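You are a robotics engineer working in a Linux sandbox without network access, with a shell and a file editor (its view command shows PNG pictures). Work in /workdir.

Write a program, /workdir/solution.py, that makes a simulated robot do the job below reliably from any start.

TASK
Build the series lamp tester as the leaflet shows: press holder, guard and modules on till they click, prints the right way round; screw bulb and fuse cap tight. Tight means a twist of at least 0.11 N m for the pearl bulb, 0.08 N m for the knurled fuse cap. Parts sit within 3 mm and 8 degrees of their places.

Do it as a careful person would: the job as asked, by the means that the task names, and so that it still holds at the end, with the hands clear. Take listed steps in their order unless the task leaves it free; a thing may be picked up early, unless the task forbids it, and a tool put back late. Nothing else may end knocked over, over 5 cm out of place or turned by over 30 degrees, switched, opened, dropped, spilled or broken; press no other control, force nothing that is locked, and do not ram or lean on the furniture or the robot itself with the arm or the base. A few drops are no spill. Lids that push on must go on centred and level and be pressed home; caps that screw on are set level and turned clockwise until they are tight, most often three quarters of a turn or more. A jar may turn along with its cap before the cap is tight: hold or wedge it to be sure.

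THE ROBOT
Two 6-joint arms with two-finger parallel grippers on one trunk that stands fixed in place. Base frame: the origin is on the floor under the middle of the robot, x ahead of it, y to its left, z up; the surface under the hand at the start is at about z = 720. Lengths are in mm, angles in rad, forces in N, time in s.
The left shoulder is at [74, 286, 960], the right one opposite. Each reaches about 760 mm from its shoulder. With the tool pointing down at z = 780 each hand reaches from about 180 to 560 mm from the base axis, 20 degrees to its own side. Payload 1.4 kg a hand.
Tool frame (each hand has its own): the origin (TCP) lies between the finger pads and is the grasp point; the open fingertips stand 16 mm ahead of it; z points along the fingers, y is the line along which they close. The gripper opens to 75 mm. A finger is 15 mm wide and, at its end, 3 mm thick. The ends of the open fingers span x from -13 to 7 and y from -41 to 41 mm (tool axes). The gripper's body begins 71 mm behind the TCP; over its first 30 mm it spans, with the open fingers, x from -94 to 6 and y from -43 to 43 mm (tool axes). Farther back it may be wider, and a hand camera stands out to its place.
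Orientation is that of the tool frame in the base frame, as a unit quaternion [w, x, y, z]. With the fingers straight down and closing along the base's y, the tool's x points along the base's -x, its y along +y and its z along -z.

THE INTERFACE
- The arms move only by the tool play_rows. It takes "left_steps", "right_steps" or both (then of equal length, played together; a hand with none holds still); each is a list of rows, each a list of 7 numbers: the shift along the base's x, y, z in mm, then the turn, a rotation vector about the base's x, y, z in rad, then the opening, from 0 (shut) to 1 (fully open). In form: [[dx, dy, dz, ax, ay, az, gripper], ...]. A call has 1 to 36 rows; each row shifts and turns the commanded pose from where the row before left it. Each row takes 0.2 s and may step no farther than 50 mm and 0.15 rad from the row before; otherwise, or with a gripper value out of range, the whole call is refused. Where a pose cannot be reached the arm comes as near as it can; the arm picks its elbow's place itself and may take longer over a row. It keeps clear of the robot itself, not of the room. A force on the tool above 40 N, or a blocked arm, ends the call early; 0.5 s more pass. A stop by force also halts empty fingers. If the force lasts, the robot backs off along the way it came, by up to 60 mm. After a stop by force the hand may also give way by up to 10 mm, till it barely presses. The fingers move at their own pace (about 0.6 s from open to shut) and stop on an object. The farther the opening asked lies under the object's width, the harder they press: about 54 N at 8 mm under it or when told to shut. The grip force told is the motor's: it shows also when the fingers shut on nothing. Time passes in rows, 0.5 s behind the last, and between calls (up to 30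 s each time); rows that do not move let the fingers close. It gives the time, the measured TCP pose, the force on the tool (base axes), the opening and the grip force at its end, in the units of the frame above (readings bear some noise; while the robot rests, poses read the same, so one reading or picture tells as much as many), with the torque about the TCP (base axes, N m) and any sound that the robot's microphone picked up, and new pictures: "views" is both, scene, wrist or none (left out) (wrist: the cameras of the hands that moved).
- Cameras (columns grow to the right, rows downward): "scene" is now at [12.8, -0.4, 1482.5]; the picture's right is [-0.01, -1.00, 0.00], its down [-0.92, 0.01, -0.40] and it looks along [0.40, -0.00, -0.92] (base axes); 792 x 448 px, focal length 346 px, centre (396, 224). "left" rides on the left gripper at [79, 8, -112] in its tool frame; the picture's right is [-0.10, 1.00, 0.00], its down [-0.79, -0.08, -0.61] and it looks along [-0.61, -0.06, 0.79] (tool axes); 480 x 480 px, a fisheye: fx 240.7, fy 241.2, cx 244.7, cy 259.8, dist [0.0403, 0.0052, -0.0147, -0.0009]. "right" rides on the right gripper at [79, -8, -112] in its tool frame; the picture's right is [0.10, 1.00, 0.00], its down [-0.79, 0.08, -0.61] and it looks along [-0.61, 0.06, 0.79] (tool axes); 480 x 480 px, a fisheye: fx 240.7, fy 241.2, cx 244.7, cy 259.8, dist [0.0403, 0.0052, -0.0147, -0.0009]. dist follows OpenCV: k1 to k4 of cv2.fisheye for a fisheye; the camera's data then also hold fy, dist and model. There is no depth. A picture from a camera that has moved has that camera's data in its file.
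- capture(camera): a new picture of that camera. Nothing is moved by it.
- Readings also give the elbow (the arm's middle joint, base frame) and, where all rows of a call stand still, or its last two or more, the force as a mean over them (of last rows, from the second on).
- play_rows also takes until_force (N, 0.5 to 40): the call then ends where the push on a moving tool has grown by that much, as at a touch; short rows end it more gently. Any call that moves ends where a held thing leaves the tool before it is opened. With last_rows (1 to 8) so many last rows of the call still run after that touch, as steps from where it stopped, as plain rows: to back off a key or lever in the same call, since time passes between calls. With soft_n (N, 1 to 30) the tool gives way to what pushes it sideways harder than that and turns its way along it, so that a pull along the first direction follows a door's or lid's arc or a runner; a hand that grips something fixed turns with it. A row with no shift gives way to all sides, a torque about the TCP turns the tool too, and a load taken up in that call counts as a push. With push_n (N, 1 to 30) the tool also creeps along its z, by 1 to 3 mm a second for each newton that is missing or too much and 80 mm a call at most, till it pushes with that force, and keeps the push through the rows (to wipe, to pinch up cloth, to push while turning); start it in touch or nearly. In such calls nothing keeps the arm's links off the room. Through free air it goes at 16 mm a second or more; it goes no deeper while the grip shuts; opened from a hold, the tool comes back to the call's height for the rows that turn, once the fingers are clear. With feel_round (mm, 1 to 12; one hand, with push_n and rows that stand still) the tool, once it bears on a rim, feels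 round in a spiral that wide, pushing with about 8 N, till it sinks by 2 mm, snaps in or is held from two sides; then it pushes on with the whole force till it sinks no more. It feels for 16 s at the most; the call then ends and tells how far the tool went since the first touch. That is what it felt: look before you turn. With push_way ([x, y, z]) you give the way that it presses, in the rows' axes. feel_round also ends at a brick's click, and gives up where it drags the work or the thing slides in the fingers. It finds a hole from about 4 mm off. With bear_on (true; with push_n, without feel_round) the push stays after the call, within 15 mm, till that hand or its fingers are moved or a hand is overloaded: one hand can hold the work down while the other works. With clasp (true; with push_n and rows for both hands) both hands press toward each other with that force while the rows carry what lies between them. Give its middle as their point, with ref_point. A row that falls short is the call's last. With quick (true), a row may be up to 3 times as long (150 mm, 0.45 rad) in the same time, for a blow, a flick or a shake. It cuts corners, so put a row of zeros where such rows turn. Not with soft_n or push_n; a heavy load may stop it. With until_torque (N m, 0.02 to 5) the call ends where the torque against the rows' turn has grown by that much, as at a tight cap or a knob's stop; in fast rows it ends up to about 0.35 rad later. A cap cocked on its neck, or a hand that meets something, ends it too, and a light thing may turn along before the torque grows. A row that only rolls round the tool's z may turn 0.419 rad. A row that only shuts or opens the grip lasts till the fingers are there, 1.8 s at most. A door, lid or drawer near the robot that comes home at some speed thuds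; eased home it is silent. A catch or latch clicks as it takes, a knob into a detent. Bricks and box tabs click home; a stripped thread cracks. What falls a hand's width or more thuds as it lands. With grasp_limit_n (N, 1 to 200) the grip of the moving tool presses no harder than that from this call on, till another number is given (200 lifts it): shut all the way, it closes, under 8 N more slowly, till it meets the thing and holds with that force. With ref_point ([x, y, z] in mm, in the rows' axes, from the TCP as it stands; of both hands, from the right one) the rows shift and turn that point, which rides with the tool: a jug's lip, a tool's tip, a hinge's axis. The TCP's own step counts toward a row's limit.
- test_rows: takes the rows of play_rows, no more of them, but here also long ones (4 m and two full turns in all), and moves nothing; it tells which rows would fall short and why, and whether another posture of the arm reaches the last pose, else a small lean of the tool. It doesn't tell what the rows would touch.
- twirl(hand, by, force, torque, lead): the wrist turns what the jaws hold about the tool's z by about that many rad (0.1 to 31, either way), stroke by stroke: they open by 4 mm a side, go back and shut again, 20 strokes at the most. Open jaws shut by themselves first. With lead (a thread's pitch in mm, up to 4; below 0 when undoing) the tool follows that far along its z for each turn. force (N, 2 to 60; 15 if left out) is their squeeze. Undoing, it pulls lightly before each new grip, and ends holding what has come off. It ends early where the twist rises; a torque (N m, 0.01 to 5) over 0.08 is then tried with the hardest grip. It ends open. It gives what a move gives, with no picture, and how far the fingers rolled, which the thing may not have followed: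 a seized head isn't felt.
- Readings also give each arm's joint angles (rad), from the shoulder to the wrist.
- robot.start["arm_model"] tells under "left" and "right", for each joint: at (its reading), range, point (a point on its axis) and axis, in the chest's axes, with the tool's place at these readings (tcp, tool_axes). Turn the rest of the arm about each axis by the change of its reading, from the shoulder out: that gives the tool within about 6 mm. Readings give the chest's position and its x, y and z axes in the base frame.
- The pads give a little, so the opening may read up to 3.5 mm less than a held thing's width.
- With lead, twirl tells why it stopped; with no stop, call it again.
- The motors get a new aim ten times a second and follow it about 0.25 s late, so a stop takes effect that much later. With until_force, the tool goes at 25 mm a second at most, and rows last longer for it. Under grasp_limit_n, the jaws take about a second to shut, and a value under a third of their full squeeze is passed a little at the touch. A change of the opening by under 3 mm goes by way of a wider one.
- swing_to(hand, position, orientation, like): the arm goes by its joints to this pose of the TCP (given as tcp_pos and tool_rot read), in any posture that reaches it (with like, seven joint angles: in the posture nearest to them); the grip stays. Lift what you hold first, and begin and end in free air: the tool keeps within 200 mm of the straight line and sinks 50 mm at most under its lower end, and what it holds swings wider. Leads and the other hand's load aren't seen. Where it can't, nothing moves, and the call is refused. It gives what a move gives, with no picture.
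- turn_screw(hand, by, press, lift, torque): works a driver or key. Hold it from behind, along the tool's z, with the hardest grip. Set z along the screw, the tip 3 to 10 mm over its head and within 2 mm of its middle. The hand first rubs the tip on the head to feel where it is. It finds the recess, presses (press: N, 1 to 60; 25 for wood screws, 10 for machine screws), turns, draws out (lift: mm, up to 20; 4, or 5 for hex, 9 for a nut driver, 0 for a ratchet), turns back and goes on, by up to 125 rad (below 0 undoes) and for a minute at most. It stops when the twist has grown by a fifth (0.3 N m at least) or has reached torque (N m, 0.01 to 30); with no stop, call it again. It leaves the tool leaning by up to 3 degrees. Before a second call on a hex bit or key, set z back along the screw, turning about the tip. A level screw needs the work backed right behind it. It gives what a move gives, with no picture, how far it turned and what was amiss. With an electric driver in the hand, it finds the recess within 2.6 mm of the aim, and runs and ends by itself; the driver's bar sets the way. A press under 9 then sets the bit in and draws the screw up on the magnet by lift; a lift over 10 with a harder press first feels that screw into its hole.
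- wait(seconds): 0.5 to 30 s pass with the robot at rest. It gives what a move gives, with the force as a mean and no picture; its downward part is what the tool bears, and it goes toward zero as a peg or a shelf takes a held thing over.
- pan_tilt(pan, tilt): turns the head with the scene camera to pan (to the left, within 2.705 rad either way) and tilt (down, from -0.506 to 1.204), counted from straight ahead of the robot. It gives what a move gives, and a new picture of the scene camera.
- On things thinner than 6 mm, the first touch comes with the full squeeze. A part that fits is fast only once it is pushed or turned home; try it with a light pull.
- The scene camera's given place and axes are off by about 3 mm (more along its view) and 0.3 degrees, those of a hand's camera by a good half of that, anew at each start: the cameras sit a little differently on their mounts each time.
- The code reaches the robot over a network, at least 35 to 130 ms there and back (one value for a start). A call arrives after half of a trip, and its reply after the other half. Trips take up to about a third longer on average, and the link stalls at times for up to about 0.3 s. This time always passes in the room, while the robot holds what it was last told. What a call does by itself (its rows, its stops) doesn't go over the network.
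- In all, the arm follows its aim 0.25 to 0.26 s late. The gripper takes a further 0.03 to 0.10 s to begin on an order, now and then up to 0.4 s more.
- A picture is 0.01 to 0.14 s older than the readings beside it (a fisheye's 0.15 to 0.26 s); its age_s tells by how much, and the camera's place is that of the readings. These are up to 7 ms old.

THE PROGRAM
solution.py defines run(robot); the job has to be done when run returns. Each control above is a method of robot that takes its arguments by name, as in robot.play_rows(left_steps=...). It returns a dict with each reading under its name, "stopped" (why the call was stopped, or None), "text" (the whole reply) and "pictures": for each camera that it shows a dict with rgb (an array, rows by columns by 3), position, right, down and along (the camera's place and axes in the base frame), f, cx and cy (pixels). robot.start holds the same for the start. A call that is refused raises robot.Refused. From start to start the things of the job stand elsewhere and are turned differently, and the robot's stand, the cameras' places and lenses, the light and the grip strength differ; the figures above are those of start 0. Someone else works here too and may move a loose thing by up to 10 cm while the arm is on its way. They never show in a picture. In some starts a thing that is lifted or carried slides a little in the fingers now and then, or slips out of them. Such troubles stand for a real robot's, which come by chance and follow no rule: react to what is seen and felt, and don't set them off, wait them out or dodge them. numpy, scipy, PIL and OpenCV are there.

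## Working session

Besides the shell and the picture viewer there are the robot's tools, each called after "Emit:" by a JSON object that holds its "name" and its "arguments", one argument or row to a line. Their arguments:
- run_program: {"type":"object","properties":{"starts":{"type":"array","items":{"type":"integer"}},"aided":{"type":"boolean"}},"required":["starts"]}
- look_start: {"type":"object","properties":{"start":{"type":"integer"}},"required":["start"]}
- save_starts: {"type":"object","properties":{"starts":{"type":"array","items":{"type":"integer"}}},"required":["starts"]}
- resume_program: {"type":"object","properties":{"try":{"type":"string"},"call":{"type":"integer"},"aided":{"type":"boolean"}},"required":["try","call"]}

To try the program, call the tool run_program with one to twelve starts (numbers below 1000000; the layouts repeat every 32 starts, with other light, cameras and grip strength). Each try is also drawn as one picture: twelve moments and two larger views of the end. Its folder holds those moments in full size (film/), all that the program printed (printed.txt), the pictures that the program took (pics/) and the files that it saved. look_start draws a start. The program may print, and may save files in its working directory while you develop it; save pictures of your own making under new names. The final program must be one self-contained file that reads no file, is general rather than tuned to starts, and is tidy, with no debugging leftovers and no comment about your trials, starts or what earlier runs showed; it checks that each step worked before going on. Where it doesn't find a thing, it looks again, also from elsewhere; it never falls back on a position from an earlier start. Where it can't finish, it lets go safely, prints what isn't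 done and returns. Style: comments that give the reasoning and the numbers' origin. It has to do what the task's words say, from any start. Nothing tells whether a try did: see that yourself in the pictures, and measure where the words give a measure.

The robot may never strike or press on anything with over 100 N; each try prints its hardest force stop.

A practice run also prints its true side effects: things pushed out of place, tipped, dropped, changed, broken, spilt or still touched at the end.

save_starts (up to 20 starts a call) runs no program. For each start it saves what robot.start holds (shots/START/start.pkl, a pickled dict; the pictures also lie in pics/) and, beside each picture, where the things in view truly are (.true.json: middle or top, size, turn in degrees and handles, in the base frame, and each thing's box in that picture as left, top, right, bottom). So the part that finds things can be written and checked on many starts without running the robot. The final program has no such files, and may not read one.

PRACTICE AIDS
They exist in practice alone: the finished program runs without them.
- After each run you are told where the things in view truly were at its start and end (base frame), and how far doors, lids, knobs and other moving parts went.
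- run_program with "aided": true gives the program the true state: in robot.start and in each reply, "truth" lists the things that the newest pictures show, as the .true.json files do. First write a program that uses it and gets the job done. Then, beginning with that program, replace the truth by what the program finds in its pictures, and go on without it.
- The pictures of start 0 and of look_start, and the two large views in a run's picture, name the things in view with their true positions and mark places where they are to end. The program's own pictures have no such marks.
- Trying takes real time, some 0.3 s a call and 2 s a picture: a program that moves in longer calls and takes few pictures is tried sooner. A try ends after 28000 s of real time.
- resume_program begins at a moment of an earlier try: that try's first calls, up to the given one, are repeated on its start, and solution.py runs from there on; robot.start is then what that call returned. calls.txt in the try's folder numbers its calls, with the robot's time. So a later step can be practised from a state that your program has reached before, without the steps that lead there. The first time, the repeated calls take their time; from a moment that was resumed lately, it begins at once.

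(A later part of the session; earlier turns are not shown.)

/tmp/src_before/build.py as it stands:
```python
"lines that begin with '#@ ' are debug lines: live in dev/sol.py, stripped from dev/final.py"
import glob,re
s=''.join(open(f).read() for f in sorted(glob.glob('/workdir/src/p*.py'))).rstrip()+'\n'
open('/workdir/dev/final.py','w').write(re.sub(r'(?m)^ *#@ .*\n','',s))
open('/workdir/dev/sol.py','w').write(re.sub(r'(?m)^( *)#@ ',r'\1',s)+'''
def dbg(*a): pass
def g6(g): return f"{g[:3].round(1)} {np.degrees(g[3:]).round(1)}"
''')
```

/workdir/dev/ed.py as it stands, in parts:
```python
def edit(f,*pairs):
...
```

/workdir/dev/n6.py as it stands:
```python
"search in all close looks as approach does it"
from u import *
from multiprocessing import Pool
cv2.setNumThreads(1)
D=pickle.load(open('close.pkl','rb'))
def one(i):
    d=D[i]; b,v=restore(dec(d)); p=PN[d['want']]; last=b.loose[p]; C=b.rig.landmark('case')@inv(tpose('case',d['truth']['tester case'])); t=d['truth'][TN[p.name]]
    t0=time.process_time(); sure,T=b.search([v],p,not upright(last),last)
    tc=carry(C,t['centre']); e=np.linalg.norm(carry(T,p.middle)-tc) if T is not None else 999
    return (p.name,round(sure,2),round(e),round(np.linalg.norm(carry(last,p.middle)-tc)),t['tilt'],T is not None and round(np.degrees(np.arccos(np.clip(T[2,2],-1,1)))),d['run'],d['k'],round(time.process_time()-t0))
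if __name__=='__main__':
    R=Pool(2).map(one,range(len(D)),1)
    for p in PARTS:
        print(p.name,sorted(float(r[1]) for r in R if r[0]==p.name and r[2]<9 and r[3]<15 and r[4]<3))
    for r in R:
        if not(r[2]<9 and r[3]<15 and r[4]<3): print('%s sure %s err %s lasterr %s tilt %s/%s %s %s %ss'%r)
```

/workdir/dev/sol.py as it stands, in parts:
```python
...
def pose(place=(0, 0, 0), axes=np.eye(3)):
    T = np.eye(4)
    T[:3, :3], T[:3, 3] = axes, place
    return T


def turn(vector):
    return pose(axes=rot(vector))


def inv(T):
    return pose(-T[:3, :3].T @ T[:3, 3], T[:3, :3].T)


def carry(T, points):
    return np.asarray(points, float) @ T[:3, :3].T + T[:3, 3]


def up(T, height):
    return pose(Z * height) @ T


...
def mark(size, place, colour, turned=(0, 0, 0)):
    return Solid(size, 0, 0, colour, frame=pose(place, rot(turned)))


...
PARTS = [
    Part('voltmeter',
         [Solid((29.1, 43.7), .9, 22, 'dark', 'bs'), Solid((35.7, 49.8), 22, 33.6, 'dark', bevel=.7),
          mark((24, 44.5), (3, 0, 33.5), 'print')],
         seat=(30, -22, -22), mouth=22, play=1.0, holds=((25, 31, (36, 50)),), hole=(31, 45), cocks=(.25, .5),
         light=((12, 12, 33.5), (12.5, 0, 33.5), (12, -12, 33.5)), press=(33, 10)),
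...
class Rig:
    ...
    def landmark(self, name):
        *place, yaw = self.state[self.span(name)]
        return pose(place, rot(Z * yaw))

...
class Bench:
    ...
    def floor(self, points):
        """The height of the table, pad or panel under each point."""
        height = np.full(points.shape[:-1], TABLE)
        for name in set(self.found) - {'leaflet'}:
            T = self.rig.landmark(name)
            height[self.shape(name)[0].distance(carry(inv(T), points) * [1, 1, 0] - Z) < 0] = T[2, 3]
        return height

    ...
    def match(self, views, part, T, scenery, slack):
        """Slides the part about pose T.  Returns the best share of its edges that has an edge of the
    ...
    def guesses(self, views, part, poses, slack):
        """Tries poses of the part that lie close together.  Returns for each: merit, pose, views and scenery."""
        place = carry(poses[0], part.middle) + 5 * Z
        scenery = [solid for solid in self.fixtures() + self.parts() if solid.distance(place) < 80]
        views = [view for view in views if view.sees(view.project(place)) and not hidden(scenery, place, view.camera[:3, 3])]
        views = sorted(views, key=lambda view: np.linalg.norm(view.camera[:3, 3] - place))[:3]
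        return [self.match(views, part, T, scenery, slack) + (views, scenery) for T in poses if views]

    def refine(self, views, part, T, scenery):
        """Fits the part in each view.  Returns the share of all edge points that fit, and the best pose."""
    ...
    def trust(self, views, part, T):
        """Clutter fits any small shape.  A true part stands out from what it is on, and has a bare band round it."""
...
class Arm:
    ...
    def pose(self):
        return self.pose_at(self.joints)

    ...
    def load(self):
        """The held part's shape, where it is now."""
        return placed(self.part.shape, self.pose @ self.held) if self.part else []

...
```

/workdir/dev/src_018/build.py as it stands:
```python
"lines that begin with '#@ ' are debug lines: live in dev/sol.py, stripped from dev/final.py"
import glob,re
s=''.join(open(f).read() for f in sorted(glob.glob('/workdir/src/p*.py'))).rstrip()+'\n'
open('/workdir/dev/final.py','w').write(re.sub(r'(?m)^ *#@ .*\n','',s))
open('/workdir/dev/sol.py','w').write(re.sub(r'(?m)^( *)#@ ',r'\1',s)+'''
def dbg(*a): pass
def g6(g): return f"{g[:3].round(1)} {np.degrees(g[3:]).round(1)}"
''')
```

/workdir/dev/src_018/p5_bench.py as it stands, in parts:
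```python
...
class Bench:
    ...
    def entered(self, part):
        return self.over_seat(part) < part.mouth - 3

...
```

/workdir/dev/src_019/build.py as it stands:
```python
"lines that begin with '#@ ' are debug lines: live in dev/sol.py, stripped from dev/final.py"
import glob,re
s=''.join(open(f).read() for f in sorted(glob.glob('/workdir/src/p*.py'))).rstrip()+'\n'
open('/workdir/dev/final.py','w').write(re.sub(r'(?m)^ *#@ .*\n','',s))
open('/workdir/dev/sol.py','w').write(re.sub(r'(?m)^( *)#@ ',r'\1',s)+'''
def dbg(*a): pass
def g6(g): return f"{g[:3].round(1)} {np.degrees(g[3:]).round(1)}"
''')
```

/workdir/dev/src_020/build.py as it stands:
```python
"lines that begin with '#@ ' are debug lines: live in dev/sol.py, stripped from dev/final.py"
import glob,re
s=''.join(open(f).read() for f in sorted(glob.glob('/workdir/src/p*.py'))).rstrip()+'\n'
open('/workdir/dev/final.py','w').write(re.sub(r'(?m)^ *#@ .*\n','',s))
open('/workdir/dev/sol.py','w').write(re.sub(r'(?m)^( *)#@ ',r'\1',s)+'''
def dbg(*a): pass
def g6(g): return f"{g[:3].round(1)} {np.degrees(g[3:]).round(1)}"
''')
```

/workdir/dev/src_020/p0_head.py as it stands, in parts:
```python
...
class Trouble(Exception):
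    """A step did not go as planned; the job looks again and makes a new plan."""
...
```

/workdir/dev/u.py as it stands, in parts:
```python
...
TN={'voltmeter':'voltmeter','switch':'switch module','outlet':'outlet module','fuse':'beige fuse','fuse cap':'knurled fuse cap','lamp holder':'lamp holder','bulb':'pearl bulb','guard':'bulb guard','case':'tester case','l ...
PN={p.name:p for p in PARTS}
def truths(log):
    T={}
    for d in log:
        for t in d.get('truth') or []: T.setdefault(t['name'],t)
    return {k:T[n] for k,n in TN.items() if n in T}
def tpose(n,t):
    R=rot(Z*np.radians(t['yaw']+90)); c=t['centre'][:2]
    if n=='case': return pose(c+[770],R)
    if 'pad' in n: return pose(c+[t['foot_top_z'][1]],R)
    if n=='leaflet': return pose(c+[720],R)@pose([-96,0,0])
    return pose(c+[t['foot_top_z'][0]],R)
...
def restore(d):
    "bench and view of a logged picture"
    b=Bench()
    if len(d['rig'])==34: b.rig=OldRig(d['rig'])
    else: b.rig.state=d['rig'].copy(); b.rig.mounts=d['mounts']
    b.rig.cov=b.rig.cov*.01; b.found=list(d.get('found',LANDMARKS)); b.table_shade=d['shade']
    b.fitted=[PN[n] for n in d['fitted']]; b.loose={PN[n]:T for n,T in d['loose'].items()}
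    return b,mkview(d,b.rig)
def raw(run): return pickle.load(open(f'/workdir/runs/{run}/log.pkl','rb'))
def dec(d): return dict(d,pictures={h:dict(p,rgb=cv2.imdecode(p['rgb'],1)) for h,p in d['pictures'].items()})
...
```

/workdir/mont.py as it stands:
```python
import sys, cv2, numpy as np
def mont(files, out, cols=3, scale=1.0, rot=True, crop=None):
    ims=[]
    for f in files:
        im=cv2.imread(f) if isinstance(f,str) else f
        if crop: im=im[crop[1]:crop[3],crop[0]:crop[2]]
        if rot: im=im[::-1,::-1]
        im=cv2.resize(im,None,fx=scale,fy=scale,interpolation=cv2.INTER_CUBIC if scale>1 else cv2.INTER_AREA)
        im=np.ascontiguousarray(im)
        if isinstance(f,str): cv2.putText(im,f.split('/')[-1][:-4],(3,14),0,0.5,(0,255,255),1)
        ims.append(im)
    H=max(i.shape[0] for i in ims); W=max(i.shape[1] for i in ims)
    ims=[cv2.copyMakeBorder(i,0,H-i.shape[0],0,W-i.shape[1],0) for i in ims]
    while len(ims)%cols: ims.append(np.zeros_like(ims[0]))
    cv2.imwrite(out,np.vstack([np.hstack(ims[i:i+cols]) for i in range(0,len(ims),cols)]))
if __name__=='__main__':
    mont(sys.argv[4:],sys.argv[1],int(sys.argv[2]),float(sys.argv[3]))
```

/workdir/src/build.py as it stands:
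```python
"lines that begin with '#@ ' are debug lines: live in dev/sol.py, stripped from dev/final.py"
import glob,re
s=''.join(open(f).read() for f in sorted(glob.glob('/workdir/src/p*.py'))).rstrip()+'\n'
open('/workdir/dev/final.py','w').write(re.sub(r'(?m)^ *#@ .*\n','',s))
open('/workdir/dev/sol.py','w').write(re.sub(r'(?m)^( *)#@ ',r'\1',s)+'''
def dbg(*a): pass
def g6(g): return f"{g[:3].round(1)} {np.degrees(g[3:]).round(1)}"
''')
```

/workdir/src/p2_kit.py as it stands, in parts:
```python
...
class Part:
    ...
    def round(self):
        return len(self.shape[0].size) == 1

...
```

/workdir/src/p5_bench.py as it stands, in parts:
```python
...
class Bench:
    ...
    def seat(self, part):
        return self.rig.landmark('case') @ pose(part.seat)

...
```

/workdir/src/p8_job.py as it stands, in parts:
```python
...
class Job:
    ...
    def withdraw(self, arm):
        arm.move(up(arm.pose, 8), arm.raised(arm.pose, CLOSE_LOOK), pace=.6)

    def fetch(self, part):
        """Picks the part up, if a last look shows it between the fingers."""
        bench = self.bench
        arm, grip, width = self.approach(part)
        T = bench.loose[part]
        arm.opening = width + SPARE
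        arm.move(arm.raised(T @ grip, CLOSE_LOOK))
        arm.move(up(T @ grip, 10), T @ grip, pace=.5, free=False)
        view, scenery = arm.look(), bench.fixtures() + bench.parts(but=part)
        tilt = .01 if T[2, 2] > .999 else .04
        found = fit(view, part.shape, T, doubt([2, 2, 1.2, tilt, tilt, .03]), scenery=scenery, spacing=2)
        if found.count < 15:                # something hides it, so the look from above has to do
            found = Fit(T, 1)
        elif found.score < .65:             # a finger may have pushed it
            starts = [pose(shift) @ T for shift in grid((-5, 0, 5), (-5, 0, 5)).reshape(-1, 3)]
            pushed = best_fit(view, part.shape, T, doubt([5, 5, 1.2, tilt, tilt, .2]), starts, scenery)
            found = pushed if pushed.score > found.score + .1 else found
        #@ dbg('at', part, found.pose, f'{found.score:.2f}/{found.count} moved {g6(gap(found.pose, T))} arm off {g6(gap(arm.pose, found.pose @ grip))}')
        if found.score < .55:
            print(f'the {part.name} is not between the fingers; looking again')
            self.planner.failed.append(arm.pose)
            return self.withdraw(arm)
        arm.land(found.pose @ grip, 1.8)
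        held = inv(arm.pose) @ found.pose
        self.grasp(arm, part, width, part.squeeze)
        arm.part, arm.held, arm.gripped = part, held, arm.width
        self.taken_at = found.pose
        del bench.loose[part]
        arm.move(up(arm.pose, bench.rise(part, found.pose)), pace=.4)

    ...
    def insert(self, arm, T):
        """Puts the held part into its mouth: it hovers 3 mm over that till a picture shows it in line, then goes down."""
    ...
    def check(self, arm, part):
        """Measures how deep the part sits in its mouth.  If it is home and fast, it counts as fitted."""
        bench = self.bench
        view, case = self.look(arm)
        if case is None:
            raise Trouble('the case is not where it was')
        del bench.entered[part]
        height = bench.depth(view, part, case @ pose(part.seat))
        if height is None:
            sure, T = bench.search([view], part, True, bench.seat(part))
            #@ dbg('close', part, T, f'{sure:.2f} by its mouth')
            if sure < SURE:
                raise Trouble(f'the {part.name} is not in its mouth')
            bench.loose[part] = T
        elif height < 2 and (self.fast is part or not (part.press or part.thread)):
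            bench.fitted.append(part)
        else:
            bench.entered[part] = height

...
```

View /workdir/v/a.png

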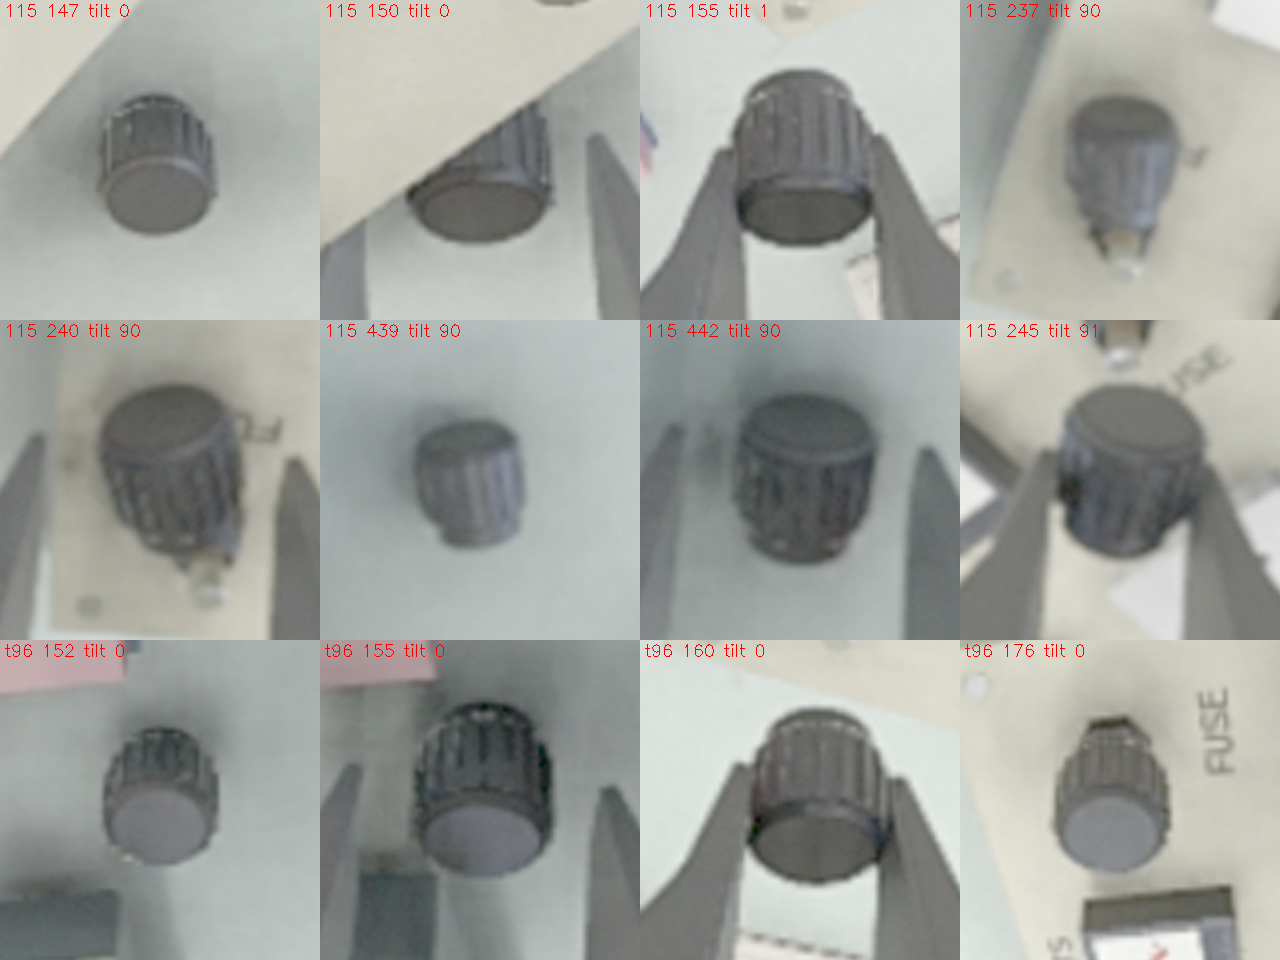

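```bash
cd /workdir; python3 src/build.py; cd dev; export OPENBLAS_NUM_THREADS=1; cat > v2.py <<'EOF'
"dataset of close looks at the cap"
from u import *
import re
D=[]
for f in sorted(glob.glob('/workdir/runs/01[89]_*/dbg.txt')+glob.glob('/workdir/runs/020_*/dbg.txt')):
    run=f.split('/')[-2]; ks=[(int(m[1]),m[2]) for m in re.finditer(r'(?m)^(\d+) t\d+ (close|at) fuse cap',open(f).read())]
    if not ks or run<'019': continue
    log=raw(run); T=truths(log)
    for k,kind in ks:
        d=log[k]; t=[t for t in d.get('truth') or [] if t['name']==TN['fuse cap']]
        if t and d['pictures']: D.append(dict(d,run=run,k=k,kind=kind,t=t[0],case=T['case']))
pickle.dump(D,open('cap.pkl','wb')); print(len(D),[(d['run'][4:],d['k'],d['t']['tilt']) for d in D])
EOF
timeout 500 python3 v2.py
cat > v3.py <<'EOF'
from u import *
from multiprocessing import Pool
import sol
cv2.setNumThreads(1)
D=[d for d in pickle.load(open('cap.pkl','rb')) if d['kind']=='close' and (d['t']['tilt']<2 or d['t']['tilt']>80)]
cap=PN['fuse cap']; base=list(cap.shape); rests=list(cap.rests); print([r[2,:3] for r in rests])
def one(a):
    i,dia=a; d=D[i]; b,v=restore(dec(d)); C=b.rig.landmark('case')@inv(tpose('case',d['case'])); tc=carry(C,d['t']['centre'])
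    cap.shape=base+([mark((dia,),(0,0,21.8),'metal')] if dia else []); b.loose.pop(cap,None); out=[]
    for r in rests:
        poses=[pose([*tc[:2],b.floor(tc[None])[0]])@turn(Z*y)@r for y in (np.arange(0,6.28,.26) if abs(r[2,2])<.9 else [0])]
        G=sorted(b.guesses([v],cap,poses,9),key=lambda g:-g[0])[:3]; best=0
        for m,T,vs,sc in G:
            share,T=b.refine(vs,cap,T,sc); best=max(best,share*b.match(vs,cap,T,sc,3)[0]*b.trust(vs,cap,T))
        out.append(best)
    return out
if __name__=='__main__':
    dias=(0,17,18.5,20)
    R=np.array(Pool(2).map(one,[(i,x) for i in range(len(D)) for x in dias],1)).reshape(len(D),len(dias),-1)
    for d,r in zip(D,R): print(d['run'][4:].ljust(9),str(d['k']).ljust(4),str(d['t']['tilt']).ljust(3),*r)
EOF
timeout 560 python3 v3.py
```

```text
46 [('start105', 185, 0), ('start105', 188, 0), ('start107', 169, 0), ('start107', 172, 0), ('start109', 158, 0), ('start109', 161, 0), ('start109', 180, 8), ('start109', 182, 8), ('start109', 185, 8), ('start110', 164, 0), ('start110', 167, 0), ('start110', 170, 0), ('start111', 142, 0), ('start111', 145, 0), ('start111', 182, 8), ('start111', 185, 8), ('start111', 188, 8), ('start115', 147, 0), ('start115', 150, 0), ('start115', 178, 12), ('start115', 180, 12), ('start115', 182, 12), ('start115', 185, 12), ('start115', 208, 16), ('start115', 210, 16), ('start115', 212, 16), ('start115', 215, 16), ('start115', 235, 90), ('start115', 237, 90), ('start115', 240, 90), ('start115', 439, 90), ('start115', 442, 90), ('start115', 549, 90), ('start115', 552, 90), ('start115', 651, 90), ('start115', 654, 90), ('start115', 767, 90), ('start115', 770, 90), ('start115', 884, 90), ('start115', 887, 90), ('start115', 993, 90), ('start115', 996, 90), ('start123', 142, 0), ('start123', 145, 0),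 ('start96', 152, 0), ('start96', 155, 0)]
[array([0., 0., 1.]), array([-1.,  0.,  0.]), array([-0.,  0., -1.])]
start105  185  0   [0.36 0.39 0.28] [0.34 0.39 0.28] [0.34 0.39 0.28] [0.29 0.39 0.28]
start107  169  0   [0.36 0.38 0.31] [0.33 0.38 0.31] [0.36 0.38 0.31] [0.34 0.38 0.31]
start109  158  0   [0.4  0.24 0.38] [0.34 0.22 0.38] [0.36 0.22 0.38] [0.39 0.22 0.38]
start110  164  0   [0.25 0.3  0.19] [0.22 0.3  0.19] [0.23 0.3  0.19] [0.22 0.3  0.19]
start110  167  0   [0.35 0.4  0.34] [0.34 0.4  0.34] [0.34 0.4  0.34] [0.33 0.4  0.34]
start111  142  0   [0.37 0.36 0.32] [0.41 0.36 0.32] [0.39 0.36 0.32] [0.3  0.36 0.32]
start115  147  0   [0.38 0.36 0.33] [0.37 0.36 0.33] [0.38 0.36 0.33] [0.36 0.36 0.33]
start115  235  90  [0.23 0.25 0.23] [0.16 0.29 0.23] [0.16 0.28 0.23] [0.21 0.25 0.23]
start115  237  90  [0.25 0.27 0.25] [0.18 0.27 0.25] [0.21 0.25 0.25] [0.22 0.25 0.25]
start115  439  90  [0.27 0.36 0.33] [0.22 0.29 0.33] [0.22 0.29 0.33] [0.25 0.29 0.33]
start115  549  90  [0.28 0.38 0.35] [0.21 0.33 0.35] [0.24 0.32 0.35] [0.3  0.3  0.35]
start115  651  90  [0.27 0.3  0.35] [0.19 0.3  0.35] [0.23 0.3  0.35] [0.26 0.3  0.35]
start115  767  90  [0.27 0.36 0.36] [0.19 0.31 0.36] [0.24 0.31 0.36] [0.25 0.31 0.36]
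start115  884  90  [0.28 0.33 0.36] [0.2  0.32 0.36] [0.24 0.31 0.36] [0.29 0.31 0.36]
start115  993  90  [0.26 0.34 0.35] [0.19 0.33 0.35] [0.2  0.32 0.35] [0.25 0.3  0.35]
start123  142  0   [0.33 0.33 0.26] [0.29 0.33 0.26] [0.29 0.33 0.26] [0.32 0.33 0.26]
start96   152  0   [0.37 0.32 0.32] [0.39 0.32 0.32] [0.37 0.32 0.32] [0.31 0.32 0.32]
```

```bash
cd /workdir; export OPENBLAS_NUM_THREADS=1; cat > /tmp/e2.py <<'EOF'
import sys; sys.path.insert(0,'dev')
from ed import edit
edit('p8_job.py',
 ("""                raise Trouble(f'the {part.name} is not in its mouth')
            bench.loose[part] = T
""","""                raise Trouble(f'the {part.name} is not in its mouth')
            if part.thread and np.hypot(*(carry(T, part.middle) - bench.seat(part)[:3, 3])[:2]) < 9:
                bench.entered[part] = part.start        # it has only tipped a little; the strokes set it straight
            else:
                bench.loose[part] = T
"""),
 ("""        self.withdraw(arm)
        self.check(arm, part)

    def install""","""        self.withdraw(arm)
        self.check(arm, part)
        if self.fast is not part and bench.entered.get(part, 0) > part.start - 2:
            bench.loose[part] = up(seat, bench.entered.pop(part))       # the thread has not taken it: set it on anew

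    def install"""),
)
EOF
python3 /tmp/e2.py; python3 src/build.py; cd dev; timeout 280 python3 c6.py 2>&1 | tail -40
```

```text
0 [515.0, 0.0] R48@340,-300 R24 | R18 | R6 | R18 | R18/R24x1.8 | L11 | L18/L24x1.8 | L24 24s
1 [465.0, -100.0] R6 | R0 | R0 | R0 | R0/R6x1.8 | L18 | L24/R18x1.8 | L29 20s
2 [465.0, 50.0] R24 | R11 | R6 | R6 | R6/R18x1.8 | L0 | L0/L6x1.8 | L18 17s
3 [465.0, 0.0] R18 | R6 | R0 | R0 | R0/R11x1.8 | L0 | L6/L11x1.8 | L18 19s
4 [465.0, 0.0] R18 | R6 | R0 | R0 | R24/R11x1.8 | L0 | L6/L11x1.8 | L18 20s
5 [465.0, -50.0] R11 | R0 | R0 | R0 | R0/R6x1.8 | L6 | L24/L18x1.8 | L24 20s
6 [515.0, 0.0] R24 | R18 | R6 | R18 | R18/R24x1.8 | L18 | L18/L24x1.8 | L24 21s
7 [515.0, 0.0] R24(0.05) | R18 | R6 | R18 | R18/R24x1.8 | L18 | L24/L24x1.8 | L24 19s
8 [465.0, -150.0] R0 | R0 | R0 | R0 | R18/R0x1.8 | L24 | L29/R11x1.8 | L36 19s
9 [615.0, -200.0] R36 | R36 | R18 | R29 | R29/R36x1.6 | R42 | R36/R42x1.6 | R54 19s
10 [515.0, 0.0] R24 | R18 | R6 | R18 | R18/R24x1.8 | L18 | L18/L24x1.8 | L24 18s
11 [565.0, 0.0] R0@340,-300 R36 | R24 | R18 | R29 | R29/R36x1.8 | L24 | L30>29/L36x1.6 | L36 20s
12 [465.0, -50.0] R11 | R0 | R0 | R0 | R0/R6x1.8 | L6 | L11/L18x1.8 | L24 20s
13 [515.0, -100.0] R36@320,-300 R11 | R6 | R0 | R0 | R6/R11x1.8 | L29 | R42/R24x1.6 | L36 19s
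14 [465.0, 0.0] R0@320,-80 R18 | R6 | R0 | R0 | L29/R11x1.8 | L0 | L6/L11x1.8 | L18 21s
15 [565.0, -50.0] R0@340,-300 R29 | R24 | R11 | - | R24/R29x1.6 | L29 | L30/L42x1.6 | L42 17s
16 [465.0, -100.0] R6 | R0 | R0 | R0 | R18/R6x1.8 | L18 | L30>29/R18x1.8 | L29 19s
17 [465.0, 0.0] R18 | R6 | R0 | R0 | L29/R11x1.8 | L0 | L6/L11x1.8 | L18 20s
18 [515.0, 0.0] R24 | R18 | R6 | R18 | R18/R24x1.8 | L18 | L18/L24x1.8 | L24 17s
19 [465.0, 50.0] R0@320,-120 L18 | R11 | R6 | R6 | L24/R18x1.8 | L0 | L0/L6x1.8 | L18 20s
20 [465.0, 0.0] R36 | R6 | R0 | R0 | R0/R11x1.8 | L0 | L6/L11x1.8 | L18 19s
21 [465.0, 50.0] R36 | R11 | R6 | R6 | R11/R18x1.8 | L0 | L0/L6x1.8 | L18 16s
22 no case
23 [465.0, -50.0] R11 | R0 | R0 | R0 | R0/R6x1.8 | L6 | L18/L18x1.8 | L24 19s
24 [465.0, 0.0] R11(0.10) | R6 | R0 | R0 | R0/R11x1.8 | L0 | L6/L11x1.8 | L18 18s
25 [465.0, -50.0] R6 | R0 | R0 | R0 | R0/R6x1.8 | L6 | L18/L18x1.8 | L24 16s
26 [465.0, 50.0] R24 | R11 | R6 | R6 | R29/R18x1.8 | L0 | L29/L6x1.8 | L18 15s
27 [515.0, -100.0] R18 | R6 | R0 | R0 | R42/R11x1.8 | L29 | R42/R24x1.6 | L36 13s
28 [515.0, 0.0] R24 | R18 | R6 | - | R18/R24x1.8 | L18 | L18/L24x1.8 | L24 13s
29 [515.0, -50.0] R18 | R11 | R6 | R6 | R29(0.13)/R18x1.8 | L24 | L29/L29x1.6 | L29 14s
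30 [465.0, -50.0] R36 | R0 | R0 | R0 | R0/R6x1.8 | L6 | L18/L18x1.8 | L24 15s
```

```bash
cd /workdir/dev; export OPENBLAS_NUM_THREADS=1; python3 -c "
from u import *
for p in PARTS: print(p.name,[ (r[2,:3].round(2).tolist(),round(carry(r,p.middle)[2],1)) for r in p.rests])
"; timeout 560 python3 n6.py 2>&1 | cut -c1-220 | tail -50
```

```text
voltmeter [([0.0, 0.0, 1.0], np.float64(16.8)), ([-0.99, 0.0, 0.14], np.float64(17.0)), ([-0.0, 0.0, -1.0], np.float64(16.8)), ([0.99, 0.0, 0.14], np.float64(17.0)), ([0.0, 0.99, 0.14], np.float64(23.9)), ([0.0, -0.99, 0.14], np.float64(23.9))]
switch [([0.0, 0.0, 1.0], np.float64(15.4)), ([-0.99, 0.0, 0.14], np.float64(15.0)), ([0.1, 0.0, -0.99], np.float64(17.5)), ([0.99, 0.0, 0.14], np.float64(15.0)), ([0.0, 0.99, 0.1], np.float64(12.1)), ([0.0, 0.0, -1.0], np.float64(18.7)), ([0.0, -0.99, 0.1], np.float64(12.1))]
outlet [([0.0, 0.0, 1.0], np.float64(15.1)), ([-0.99, 0.0, 0.14], np.float64(13.4)), ([-0.0, 0.0, -1.0], np.float64(15.2)), ([0.99, 0.0, 0.14], np.float64(13.4)), ([0.0, 0.99, 0.14], np.float64(23.8)), ([0.0, -0.99, 0.14], np.float64(23.8))]
fuse [([0.0, 0.0, 1.0], np.float64(16.0)), ([-1.0, 0.0, 0.0], np.float64(3.0))]
fuse cap [([0.0, 0.0, 1.0], np.float64(10.9)), ([-1.0, 0.0, 0.0], np.float64(10.8)), ([-0.0, 0.0, -1.0], np.float64(10.9))]
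lamp holder [([0.0, 0.0, 1.0], np.float64(28.0)), ([-0.81, 0.0, 0.59], np.float64(29.2)), ([-0.97, 0.0, -0.24], np.float64(26.5)), ([-0.0, 0.0, -1.0], np.float64(28.0))]
bulb [([0.0, 0.0, 1.0], np.float64(37.0)), ([-0.98, 0.0, 0.17], np.float64(19.1))]
guard [([0.0, 0.0, 1.0], np.float64(44.0)), ([-1.0, 0.0, 0.0], np.float64(26.9)), ([-0.0, 0.0, -1.0], np.float64(55.6))]
voltmeter [0.37, 0.4, 0.51, 0.53, 0.54, 0.54, 0.55, 0.57, 0.57, 0.6, 0.61, 0.63, 0.73, 0.74]
switch [0.35, 0.39, 0.47, 0.48, 0.48, 0.49, 0.5, 0.53, 0.54]
outlet [0.55, 0.56, 0.57, 0.58, 0.65, 0.68, 0.7, 0.71, 0.75]
fuse [0.11, 0.2, 0.22, 0.22, 0.22, 0.27, 0.32, 0.38, 0.38, 0.39, 0.4, 0.42, 0.48, 0.49, 0.5]
fuse cap [0.17, 0.23, 0.23, 0.25, 0.28, 0.28, 0.28, 0.29, 0.4, 0.5, 0.5, 0.52, 0.53, 0.54, 0.56, 0.57, 0.58]
lamp holder [0.51, 0.53, 0.53, 0.54, 0.55, 0.55, 0.58, 0.59, 0.62, 0.64, 0.64, 0.65, 0.65, 0.67, 0.67, 0.68, 0.68, 0.72]
bulb [0.32, 0.34, 0.38, 0.48, 0.48, 0.53, 0.54, 0.66, 0.77]
guard [0.51, 0.51, 0.54, 0.55, 0.59, 0.59]
bulb sure 0.09 err 33 lasterr 129 tilt 78/0 016_start3 55 0s
bulb sure 0.46 err 4 lasterr 3 tilt 78/70 016_start3 75 1s
lamp holder sure 0.64 err 11 lasterr 10 tilt 0/1 018_start34 333 0s
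guard sure 0.54 err 11 lasterr 10 tilt 0/1 018_start34 485 0s
outlet sure 0.04 err 231 lasterr 229 tilt 0/82 018_start41 108 1s
outlet sure 0.05 err 231 lasterr 227 tilt 0/82 018_start41 137 2s
outlet sure 0.06 err 233 lasterr 230 tilt 0/82 018_start41 162 1s
outlet sure 0.05 err 231 lasterr 231 tilt 0/75 018_start41 211 1s
outlet sure 0.05 err 397 lasterr 494 tilt 0/75 018_start41 239 1s
lamp holder sure 0.12 err 1 lasterr 12 tilt 17/15 018_start43 348 9s
fuse cap sure 0.01 err 458 lasterr 456 tilt 15/90 018_start59 208 0s
fuse cap sure 0.01 err 156 lasterr 152 tilt 15/169 018_start59 228 1s
fuse cap sure 0.11 err 1 lasterr 11 tilt 15/17 018_start59 291 1s
fuse cap sure 0.03 err 112 lasterr 163 tilt 15/90 018_start59 313 1s
fuse cap sure 0.28 err 8 lasterr 10 tilt 15/0 018_start59 335 0s
lamp holder sure 0.41 err 1 lasterr 52 tilt 0/1 019_start68 26 1s
lamp holder sure 0.37 err 1 lasterr 2 tilt 22/21 019_start68 61 6s
lamp holder sure 0.21 err 2 lasterr 6 tilt 22/25 019_start68 260 6s
bulb sure 0.53 err 3 lasterr 4 tilt 79/80 019_start68 323 2s
guard sure 0.32 err 9 lasterr 9 tilt 90/90 019_start68 426 3s
lamp holder sure 0.02 err 77 lasterr 30 tilt 0/0 019_start69 55 1s
bulb sure 0.16 err 12 lasterr 15 tilt 47/0 019_start69 188 0s
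bulb sure 0.56 err 1 lasterr 1 tilt 80/80 019_start70 99 3s
fuse sure 0.21 err 3 lasterr 71 tilt 0/0 019_start85 79 2s
```

```bash
cd /workdir/runs/020_start96; ls; ls pics | head -8; ls pics | wc -l; head -c 1200 calls.txt; echo; du -sh . ; df -h /workdir | tail -1; cat pics/$(ls pics | grep json | sed -n 8p)
```

```text
calls.txt
dbg.txt
film
film.png
log.pkl
pics
printed.txt
solution.py
000_left.json
000_left.png
000_right.json
000_right.png
000_scene.json
000_scene.png
002_left.json
002_left.png
148
1 1.0 s play_rows
2 1.8 s play_rows
3 2.8 s play_rows
4 3.6 s play_rows
5 6.0 s play_rows
6 9.6 s play_rows
7 10.4 s play_rows
8 13.0 s play_rows
9 13.8 s play_rows
10 16.6 s play_rows
11 17.4 s play_rows
12 19.8 s play_rows
13 20.6 s play_rows
14 24.1 s play_rows
15 26.1 s play_rows
16 26.8 s play_rows
17 29.4 s play_rows
18 30.2 s play_rows
19 33.0 s play_rows
20 33.8 s play_rows
21 36.2 s play_rows
22 37.0 s play_rows
23 40.4 s play_rows
24 75.2 s play_rows
25 76.0 s play_rows
26 80.9 s play_rows
27 82.5 s play_rows
28 83.2 s play_rows
29 86.3 s play_rows
30 89.5 s play_rows
31 91.2 s play_rows
32 92.1 s play_rows
33 99.3 s play_rows
34 100.1 s play_rows
35 101.3 s play_rows
36 102.7 s play_rows
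37 104.5 s play_rows
38 105.6 s play_rows
39 107.4 s play_rows
40 113.4 s play_rows
41 114.2 s play_rows
42 118.4 s play_rows
43 120.2 s play_rows
44 121.0 s play_rows
45 122.7 s play_rows
46 123.9 s play_rows
47 130.1 s play_rows
48 131.0 s play_rows
49 132.3 s play_rows
50 135.3 s play_rows
51 138.3 s play_rows
52 141.3 s play_rows
53 144.3 s play_rows
54 145.0 s play_rows
55 148.2 s play_rows
56 151.2 s play_rows
57 154.2 s play_rows
58 157.2 s play_rows
59 157.9 s play_rows
60 159.3 
48M	.
/dev/vda        252G  4.6G   77G   6% /
{"position": [417.6, 158.5, 1015.4], "right": [0.3801, 0.9248, 0.0179], "down": [0.5338, -0.2351, 0.8123], "along": [0.7554, -0.2993, -0.5829], "f": 240.7, "cx": 244.7, "cy": 259.8, "fy": 241.2, "dist": [0.0403, 0.0052, -0.0147, -0.0009], "model": "fisheye", "age_s": 0.229}
```

```bash
cd /workdir; python3 src/build.py; cp dev/final.py solution.py; cp dev/final.py dev/final_021.py; python3 -c "import ast;ast.parse(open('solution.py').read())"; grep -c . solution.py; grep -n "dbg\|#@" solution.py | head
```

```text
1478
```

Emit:
{"name": "run_program", "arguments": {
  "starts": [200,201,202,203,204,205,206,207]
}}

```text
start 200: the program ran to its end; ended at 811 s after 323 calls; force stops 0; side effects: none; picture: runs/021_start200/film.png
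truly, at the start (base frame, mm): beige fuse middle [389.0, -323.0, 739.0], turned -89.0 degrees; voltmeter middle [331.0, -242.0, 737.0], turned 177.0 degrees; switch module middle [492.0, -326.0, 754.0], turned -89.0 degrees; outlet module middle [404.0, -413.0, 751.0], turned -89.0 degrees; knurled fuse cap middle [597.0, -237.0, 731.0], turned 70.0 degrees; lamp holder middle [368.0, 286.0, 773.0], turned -123.0 degrees; pearl bulb middle [609.0, 58.0, 757.0], turned 90.0 degrees; bulb guard middle [421.0, 203.0, 794.0], turned -123.0 degrees; lamp parts pad middle [383.0, 228.0, 732.0], turned -123.0 degrees; module pad middle [448.0, -372.0, 728.0], turned -89.0 degrees
truly, at the end (base frame, mm): voltmeter middle [495.0, -172.0, 765.0], turned -90.0 degrees; switch module middle [432.0, -148.0, 766.0], turned -90.0 degrees; outlet module middle [432.0, -216.0, 764.0], turned -89.0 degrees; knurled fuse cap middle [498.0, -238.0, 785.0], turned 82.0 degrees; lamp holder middle [477.0, -82.0, 781.0], turned -108.0 degrees; pearl bulb middle [477.0, -82.0, 823.0], turned -103.0 degrees; bulb guard middle [477.0, -82.0, 826.0], turned -109.0 degrees; module pad middle [448.0, -372.0, 728.0], turned -89.0 degrees; lamp parts pad middle [383.0, 228.0, 732.0], turned -123.0 degrees; tester case middle [465.0, -150.0, 750.0], turned -90.0 degrees
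the voltmeter is fitted
the switch is fitted
the outlet is fitted
the fuse is fitted
the fuse cap is fitted
the lamp holder is fitted
the bulb is fitted
the guard is fitted
the lamp tester is built

start 201: the program ran to its end; ended at 827 s after 329 calls; force stops 0; side effects: none; picture: runs/021_start201/film.png
truly, at the start (base frame, mm): voltmeter middle [659.0, -484.0, 753.0], turned -100.0 degrees; switch module middle [669.0, -404.0, 754.0], turned -100.0 degrees; outlet module middle [565.0, -472.0, 751.0], turned -100.0 degrees; knurled fuse cap middle [465.0, -342.0, 731.0], turned -28.0 degrees; lamp holder middle [464.0, 194.0, 773.0], turned -78.0 degrees; pearl bulb middle [382.0, -142.0, 757.0], turned 79.0 degrees; bulb guard middle [561.0, 174.0, 794.0], turned -78.0 degrees; lamp parts pad middle [517.0, 165.0, 732.0], turned -78.0 degrees; tester case middle [615.0, -200.0, 750.0], turned -90.0 degrees
truly, at the end (base frame, mm): voltmeter middle [645.0, -222.0, 765.0], turned -90.0 degrees; switch module middle [582.0, -198.0, 766.0], turned -90.0 degrees; outlet module middle [582.0, -266.0, 764.0], turned -90.0 degrees; knurled fuse cap middle [648.0, -288.0, 785.0], turned 34.0 degrees; lamp holder middle [627.0, -132.0, 781.0], turned -78.0 degrees; pearl bulb middle [627.0, -132.0, 823.0], turned -175.0 degrees; bulb guard middle [627.0, -132.0, 826.0], turned -79.0 degrees; module pad middle [616.0, -440.0, 728.0], turned -100.0 degrees; lamp parts pad middle [517.0, 165.0, 732.0], turned -78.0 degrees; tester case middle [615.0, -200.0, 750.0], turned -90.0 degrees
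the voltmeter is fitted
the switch is fitted
the outlet is fitted
the fuse is fitted
the fuse cap is fitted
the lamp holder is fitted
the bulb is fitted
the guard is fitted
the lamp tester is built

start 202: the program ran to its end; ended at 838 s after 321 calls; force stops 0; side effects: none; picture: runs/021_start202/film.png
truly, at the start (base frame, mm): voltmeter middle [567.0, -291.0, 753.0], turned -88.0 degrees; switch module middle [559.0, -211.0, 754.0], turned -88.0 degrees; outlet module middle [368.0, -263.0, 735.0], turned -44.0 degrees; knurled fuse cap middle [377.0, 24.0, 731.0], turned 35.0 degrees; lamp holder middle [481.0, 339.0, 773.0], turned -82.0 degrees; pearl bulb middle [383.0, 297.0, 757.0], turned -27.0 degrees; bulb guard middle [576.0, 312.0, 794.0], turned -82.0 degrees; module pad middle [516.0, -257.0, 728.0], turned -88.0 degrees; tester case middle [515.0, 0.0, 750.0], turned -90.0 degrees; lamp parts pad middle [531.0, 306.0, 732.0], turned -82.0 degrees
truly, at the end (base frame, mm): voltmeter middle [545.0, -22.0, 765.0], turned -90.0 degrees; switch module middle [482.0, 2.0, 766.0], turned -90.0 degrees; outlet module middle [482.0, -66.0, 764.0], turned 90.0 degrees; knurled fuse cap middle [548.0, -88.0, 785.0], turned 73.0 degrees; lamp holder middle [527.0, 68.0, 781.0], turned -143.0 degrees; pearl bulb middle [527.0, 68.0, 823.0], turned 82.0 degrees; bulb guard middle [527.0, 68.0, 826.0], turned -157.0 degrees; lamp parts pad middle [531.0, 306.0, 732.0], turned -82.0 degrees; module pad middle [515.0, -257.0, 728.0], turned -88.0 degrees
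the voltmeter is fitted
the switch is fitted
the outlet is fitted
the fuse is fitted
the fuse cap is fitted
the lamp holder is fitted
the bulb is fitted
the guard is fitted
the lamp tester is built

start 203: the program ran to its end; ended at 882 s after 361 calls; force stops 0; side effects: none; picture: runs/021_start203/film.png
truly, at the start (base frame, mm): beige fuse middle [497.0, -180.0, 739.0], turned -90.0 degrees; voltmeter middle [414.0, -238.0, 737.0], turned 18.0 degrees; switch module middle [600.0, -184.0, 754.0], turned -90.0 degrees; outlet module middle [510.0, -270.0, 751.0], turned -90.0 degrees; knurled fuse cap middle [458.0, 55.0, 731.0], turned -134.0 degrees; lamp holder middle [531.0, 386.0, 773.0], turned -91.0 degrees; pearl bulb middle [424.0, 352.0, 757.0], turned -167.0 degrees; bulb guard middle [621.0, 345.0, 794.0], turned -91.0 degrees; module pad middle [555.0, -230.0, 728.0], turned -90.0 degrees; tester case middle [565.0, 0.0, 750.0], turned -90.0 degrees; lamp parts pad middle [576.0, 345.0, 732.0], turned -91.0 degrees
truly, at the end (base frame, mm): voltmeter middle [595.0, -22.0, 765.0], turned -90.0 degrees; switch module middle [532.0, 2.0, 766.0], turned -90.0 degrees; outlet module middle [532.0, -66.0, 764.0], turned -90.0 degrees; knurled fuse cap middle [598.0, -88.0, 785.0], turned -125.0 degrees; lamp holder middle [577.0, 68.0, 781.0], turned -75.0 degrees; pearl bulb middle [577.0, 68.0, 823.0], turned 45.0 degrees; bulb guard middle [577.0, 68.0, 826.0], turned 171.0 degrees; lamp parts pad middle [576.0, 345.0, 732.0], turned -91.0 degrees; module pad middle [555.0, -230.0, 728.0], turned -90.0 degrees
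the voltmeter is fitted
the switch is fitted
the outlet is fitted
the fuse is fitted
the fuse cap is fitted
the lamp holder is fitted
the bulb is fitted
the guard is fitted
the lamp tester is built

start 204: the program ran to its end; ended at 819 s after 334 calls; force stops 0; side effects: none; picture: runs/021_start204/film.png
truly, at the start (base frame, mm): beige fuse middle [399.0, -226.0, 739.0], turned -89.0 degrees; voltmeter middle [508.0, -309.0, 753.0], turned -89.0 degrees; switch module middle [502.0, -229.0, 754.0], turned -89.0 degrees; outlet module middle [414.0, -315.0, 751.0], turned -89.0 degrees; knurled fuse cap middle [354.0, -128.0, 731.0], turned 70.0 degrees; lamp holder middle [437.0, 300.0, 773.0], turned -92.0 degrees; pearl bulb middle [336.0, 219.0, 757.0], turned 41.0 degrees; bulb guard middle [526.0, 258.0, 794.0], turned -92.0 degrees; module pad middle [458.0, -275.0, 728.0], turned -89.0 degrees; tester case middle [465.0, -50.0, 750.0], turned -90.0 degrees; lamp parts pad middle [481.0, 259.0, 732.0], turned -92.0 degrees
truly, at the end (base frame, mm): voltmeter middle [495.0, -72.0, 765.0], turned -90.0 degrees; switch module middle [432.0, -48.0, 766.0], turned -90.0 degrees; outlet module middle [432.0, -116.0, 764.0], turned -90.0 degrees; knurled fuse cap middle [498.0, -138.0, 785.0], turned 101.0 degrees; lamp holder middle [477.0, 18.0, 781.0], turned 178.0 degrees; pearl bulb middle [477.0, 18.0, 823.0], turned 133.0 degrees; bulb guard middle [477.0, 18.0, 826.0], turned 156.0 degrees; module pad middle [458.0, -275.0, 728.0], turned -89.0 degrees; lamp parts pad middle [481.0, 259.0, 732.0], turned -92.0 degrees; tester case middle [465.0, -50.0, 750.0], turned -90.0 degrees
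the voltmeter is fitted
the switch is fitted
the outlet is fitted
the fuse is fitted
the fuse cap is fitted
the lamp holder is fitted
the bulb is fitted
the guard is fitted
the lamp tester is built

start 205: the program ran to its end; ended at 1054 s after 415 calls; force stops 0; side effects: none; picture: runs/021_start205/film.png
truly, at the start (base frame, mm): beige fuse middle [471.0, -276.0, 739.0], turned -96.0 degrees; voltmeter middle [643.0, -130.0, 737.0], turned 93.0 degrees; switch module middle [573.0, -291.0, 754.0], turned -96.0 degrees; outlet module middle [475.0, -367.0, 751.0], turned -96.0 degrees; knurled fuse cap middle [378.0, -248.0, 731.0], turned -19.0 degrees; lamp holder middle [477.0, 253.0, 773.0], turned -73.0 degrees; pearl bulb middle [645.0, -47.0, 757.0], turned -175.0 degrees; bulb guard middle [574.0, 242.0, 794.0], turned -73.0 degrees; module pad middle [524.0, -331.0, 728.0], turned -96.0 degrees; tester case middle [515.0, -100.0, 750.0], turned -90.0 degrees; lamp parts pad middle [531.0, 228.0, 732.0], turned -73.0 degrees
truly, at the end (base frame, mm): voltmeter middle [545.0, -122.0, 765.0], turned -90.0 degrees; switch module middle [482.0, -98.0, 766.0], turned -90.0 degrees; outlet module middle [482.0, -167.0, 763.0], turned -90.0 degrees; knurled fuse cap middle [548.0, -188.0, 785.0], turned -63.0 degrees; lamp holder middle [527.0, -32.0, 781.0], turned -45.0 degrees; pearl bulb middle [527.0, -32.0, 823.0], turned -2.0 degrees; bulb guard middle [527.0, -32.0, 826.0], turned -57.0 degrees; module pad middle [523.0, -331.0, 728.0], turned -96.0 degrees; lamp parts pad middle [531.0, 228.0, 732.0], turned -73.0 degrees; tester case middle [515.0, -100.0, 750.0], turned -90.0 degrees
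the voltmeter is fitted
the switch is fitted
the outlet is fitted
the fuse is fitted
the fuse cap is fitted
the lamp holder is fitted
the bulb is fitted
the guard is fitted
the lamp tester is built

start 206: the program ran to its end; ended at 1204 s after 473 calls; force stops 0; side effects: none; picture: runs/021_start206/film.png
truly, at the start (base frame, mm): voltmeter middle [327.0, -81.0, 737.0], turned 69.0 degrees; switch module middle [487.0, -193.0, 754.0], turned -93.0 degrees; outlet module middle [393.0, -273.0, 751.0], turned -93.0 degrees; knurled fuse cap middle [578.0, 36.0, 731.0], turned 86.0 degrees; lamp holder middle [324.0, 439.0, 773.0], turned -94.0 degrees; pearl bulb middle [340.0, 210.0, 757.0], turned 160.0 degrees; bulb guard middle [411.0, 393.0, 794.0], turned -94.0 degrees; module pad middle [440.0, -236.0, 728.0], turned -93.0 degrees; tester case middle [465.0, 0.0, 750.0], turned -90.0 degrees; lamp parts pad middle [366.0, 396.0, 732.0], turned -94.0 degrees
truly, at the end (base frame, mm): voltmeter middle [495.0, -22.0, 765.0], turned -90.0 degrees; switch module middle [432.0, 2.0, 766.0], turned -90.0 degrees; outlet module middle [432.0, -66.0, 764.0], turned -90.0 degrees; knurled fuse cap middle [498.0, -88.0, 785.0], turned 89.0 degrees; lamp holder middle [477.0, 68.0, 781.0], turned 116.0 degrees; pearl bulb middle [477.0, 68.0, 823.0], turned 117.0 degrees; bulb guard middle [477.0, 68.0, 826.0], turned 114.0 degrees; lamp parts pad middle [366.0, 396.0, 732.0], turned -94.0 degrees; module pad middle [440.0, -236.0, 728.0], turned -93.0 degrees
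the voltmeter is fitted
the switch is fitted
the outlet is fitted
the fuse does not go into its mouth; looking again
the fuse is fitted
the fuse cap is fitted
the lamp holder is fitted
the bulb is fitted
the guard is fitted
the lamp tester is built

start 207: the program ran to its end; ended at 886 s after 364 calls; force stops 0; side effects: none; picture: runs/021_start207/film.png
truly, at the start (base frame, mm): voltmeter middle [439.0, -119.0, 737.0], turned 48.0 degrees; switch module middle [632.0, -273.0, 754.0], turned -104.0 degrees; outlet module middle [524.0, -334.0, 751.0], turned -104.0 degrees; knurled fuse cap middle [455.0, 43.0, 731.0], turned -94.0 degrees; lamp holder middle [533.0, 374.0, 773.0], turned -93.0 degrees; pearl bulb middle [428.0, 290.0, 757.0], turned 12.0 degrees; bulb guard middle [621.0, 329.0, 794.0], turned -93.0 degrees; tester case middle [565.0, -50.0, 750.0], turned -90.0 degrees; module pad middle [577.0, -306.0, 728.0], turned -104.0 degrees; lamp parts pad middle [576.0, 332.0, 732.0], turned -93.0 degrees
truly, at the end (base frame, mm): voltmeter middle [595.0, -72.0, 765.0], turned -90.0 degrees; switch module middle [532.0, -48.0, 766.0], turned -90.0 degrees; outlet module middle [532.0, -116.0, 764.0], turned -90.0 degrees; knurled fuse cap middle [598.0, -138.0, 785.0], turned -82.0 degrees; lamp holder middle [577.0, 18.0, 781.0], turned -77.0 degrees; pearl bulb middle [577.0, 18.0, 823.0], turned 104.0 degrees; bulb guard middle [577.0, 18.0, 826.0], turned 178.0 degrees; lamp parts pad middle [576.0, 332.0, 732.0], turned -93.0 degrees; module pad middle [577.0, -306.0, 728.0], turned -103.0 degrees
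the voltmeter is fitted
the switch is fitted
the outlet is fitted
the fuse is fitted
the fuse cap is fitted
the lamp holder is fitted
the bulb is fitted
the guard is fitted
the lamp tester is built
```

```bash
cd /workdir; cp -r src dev/src_021
```

```text
(no output)
```

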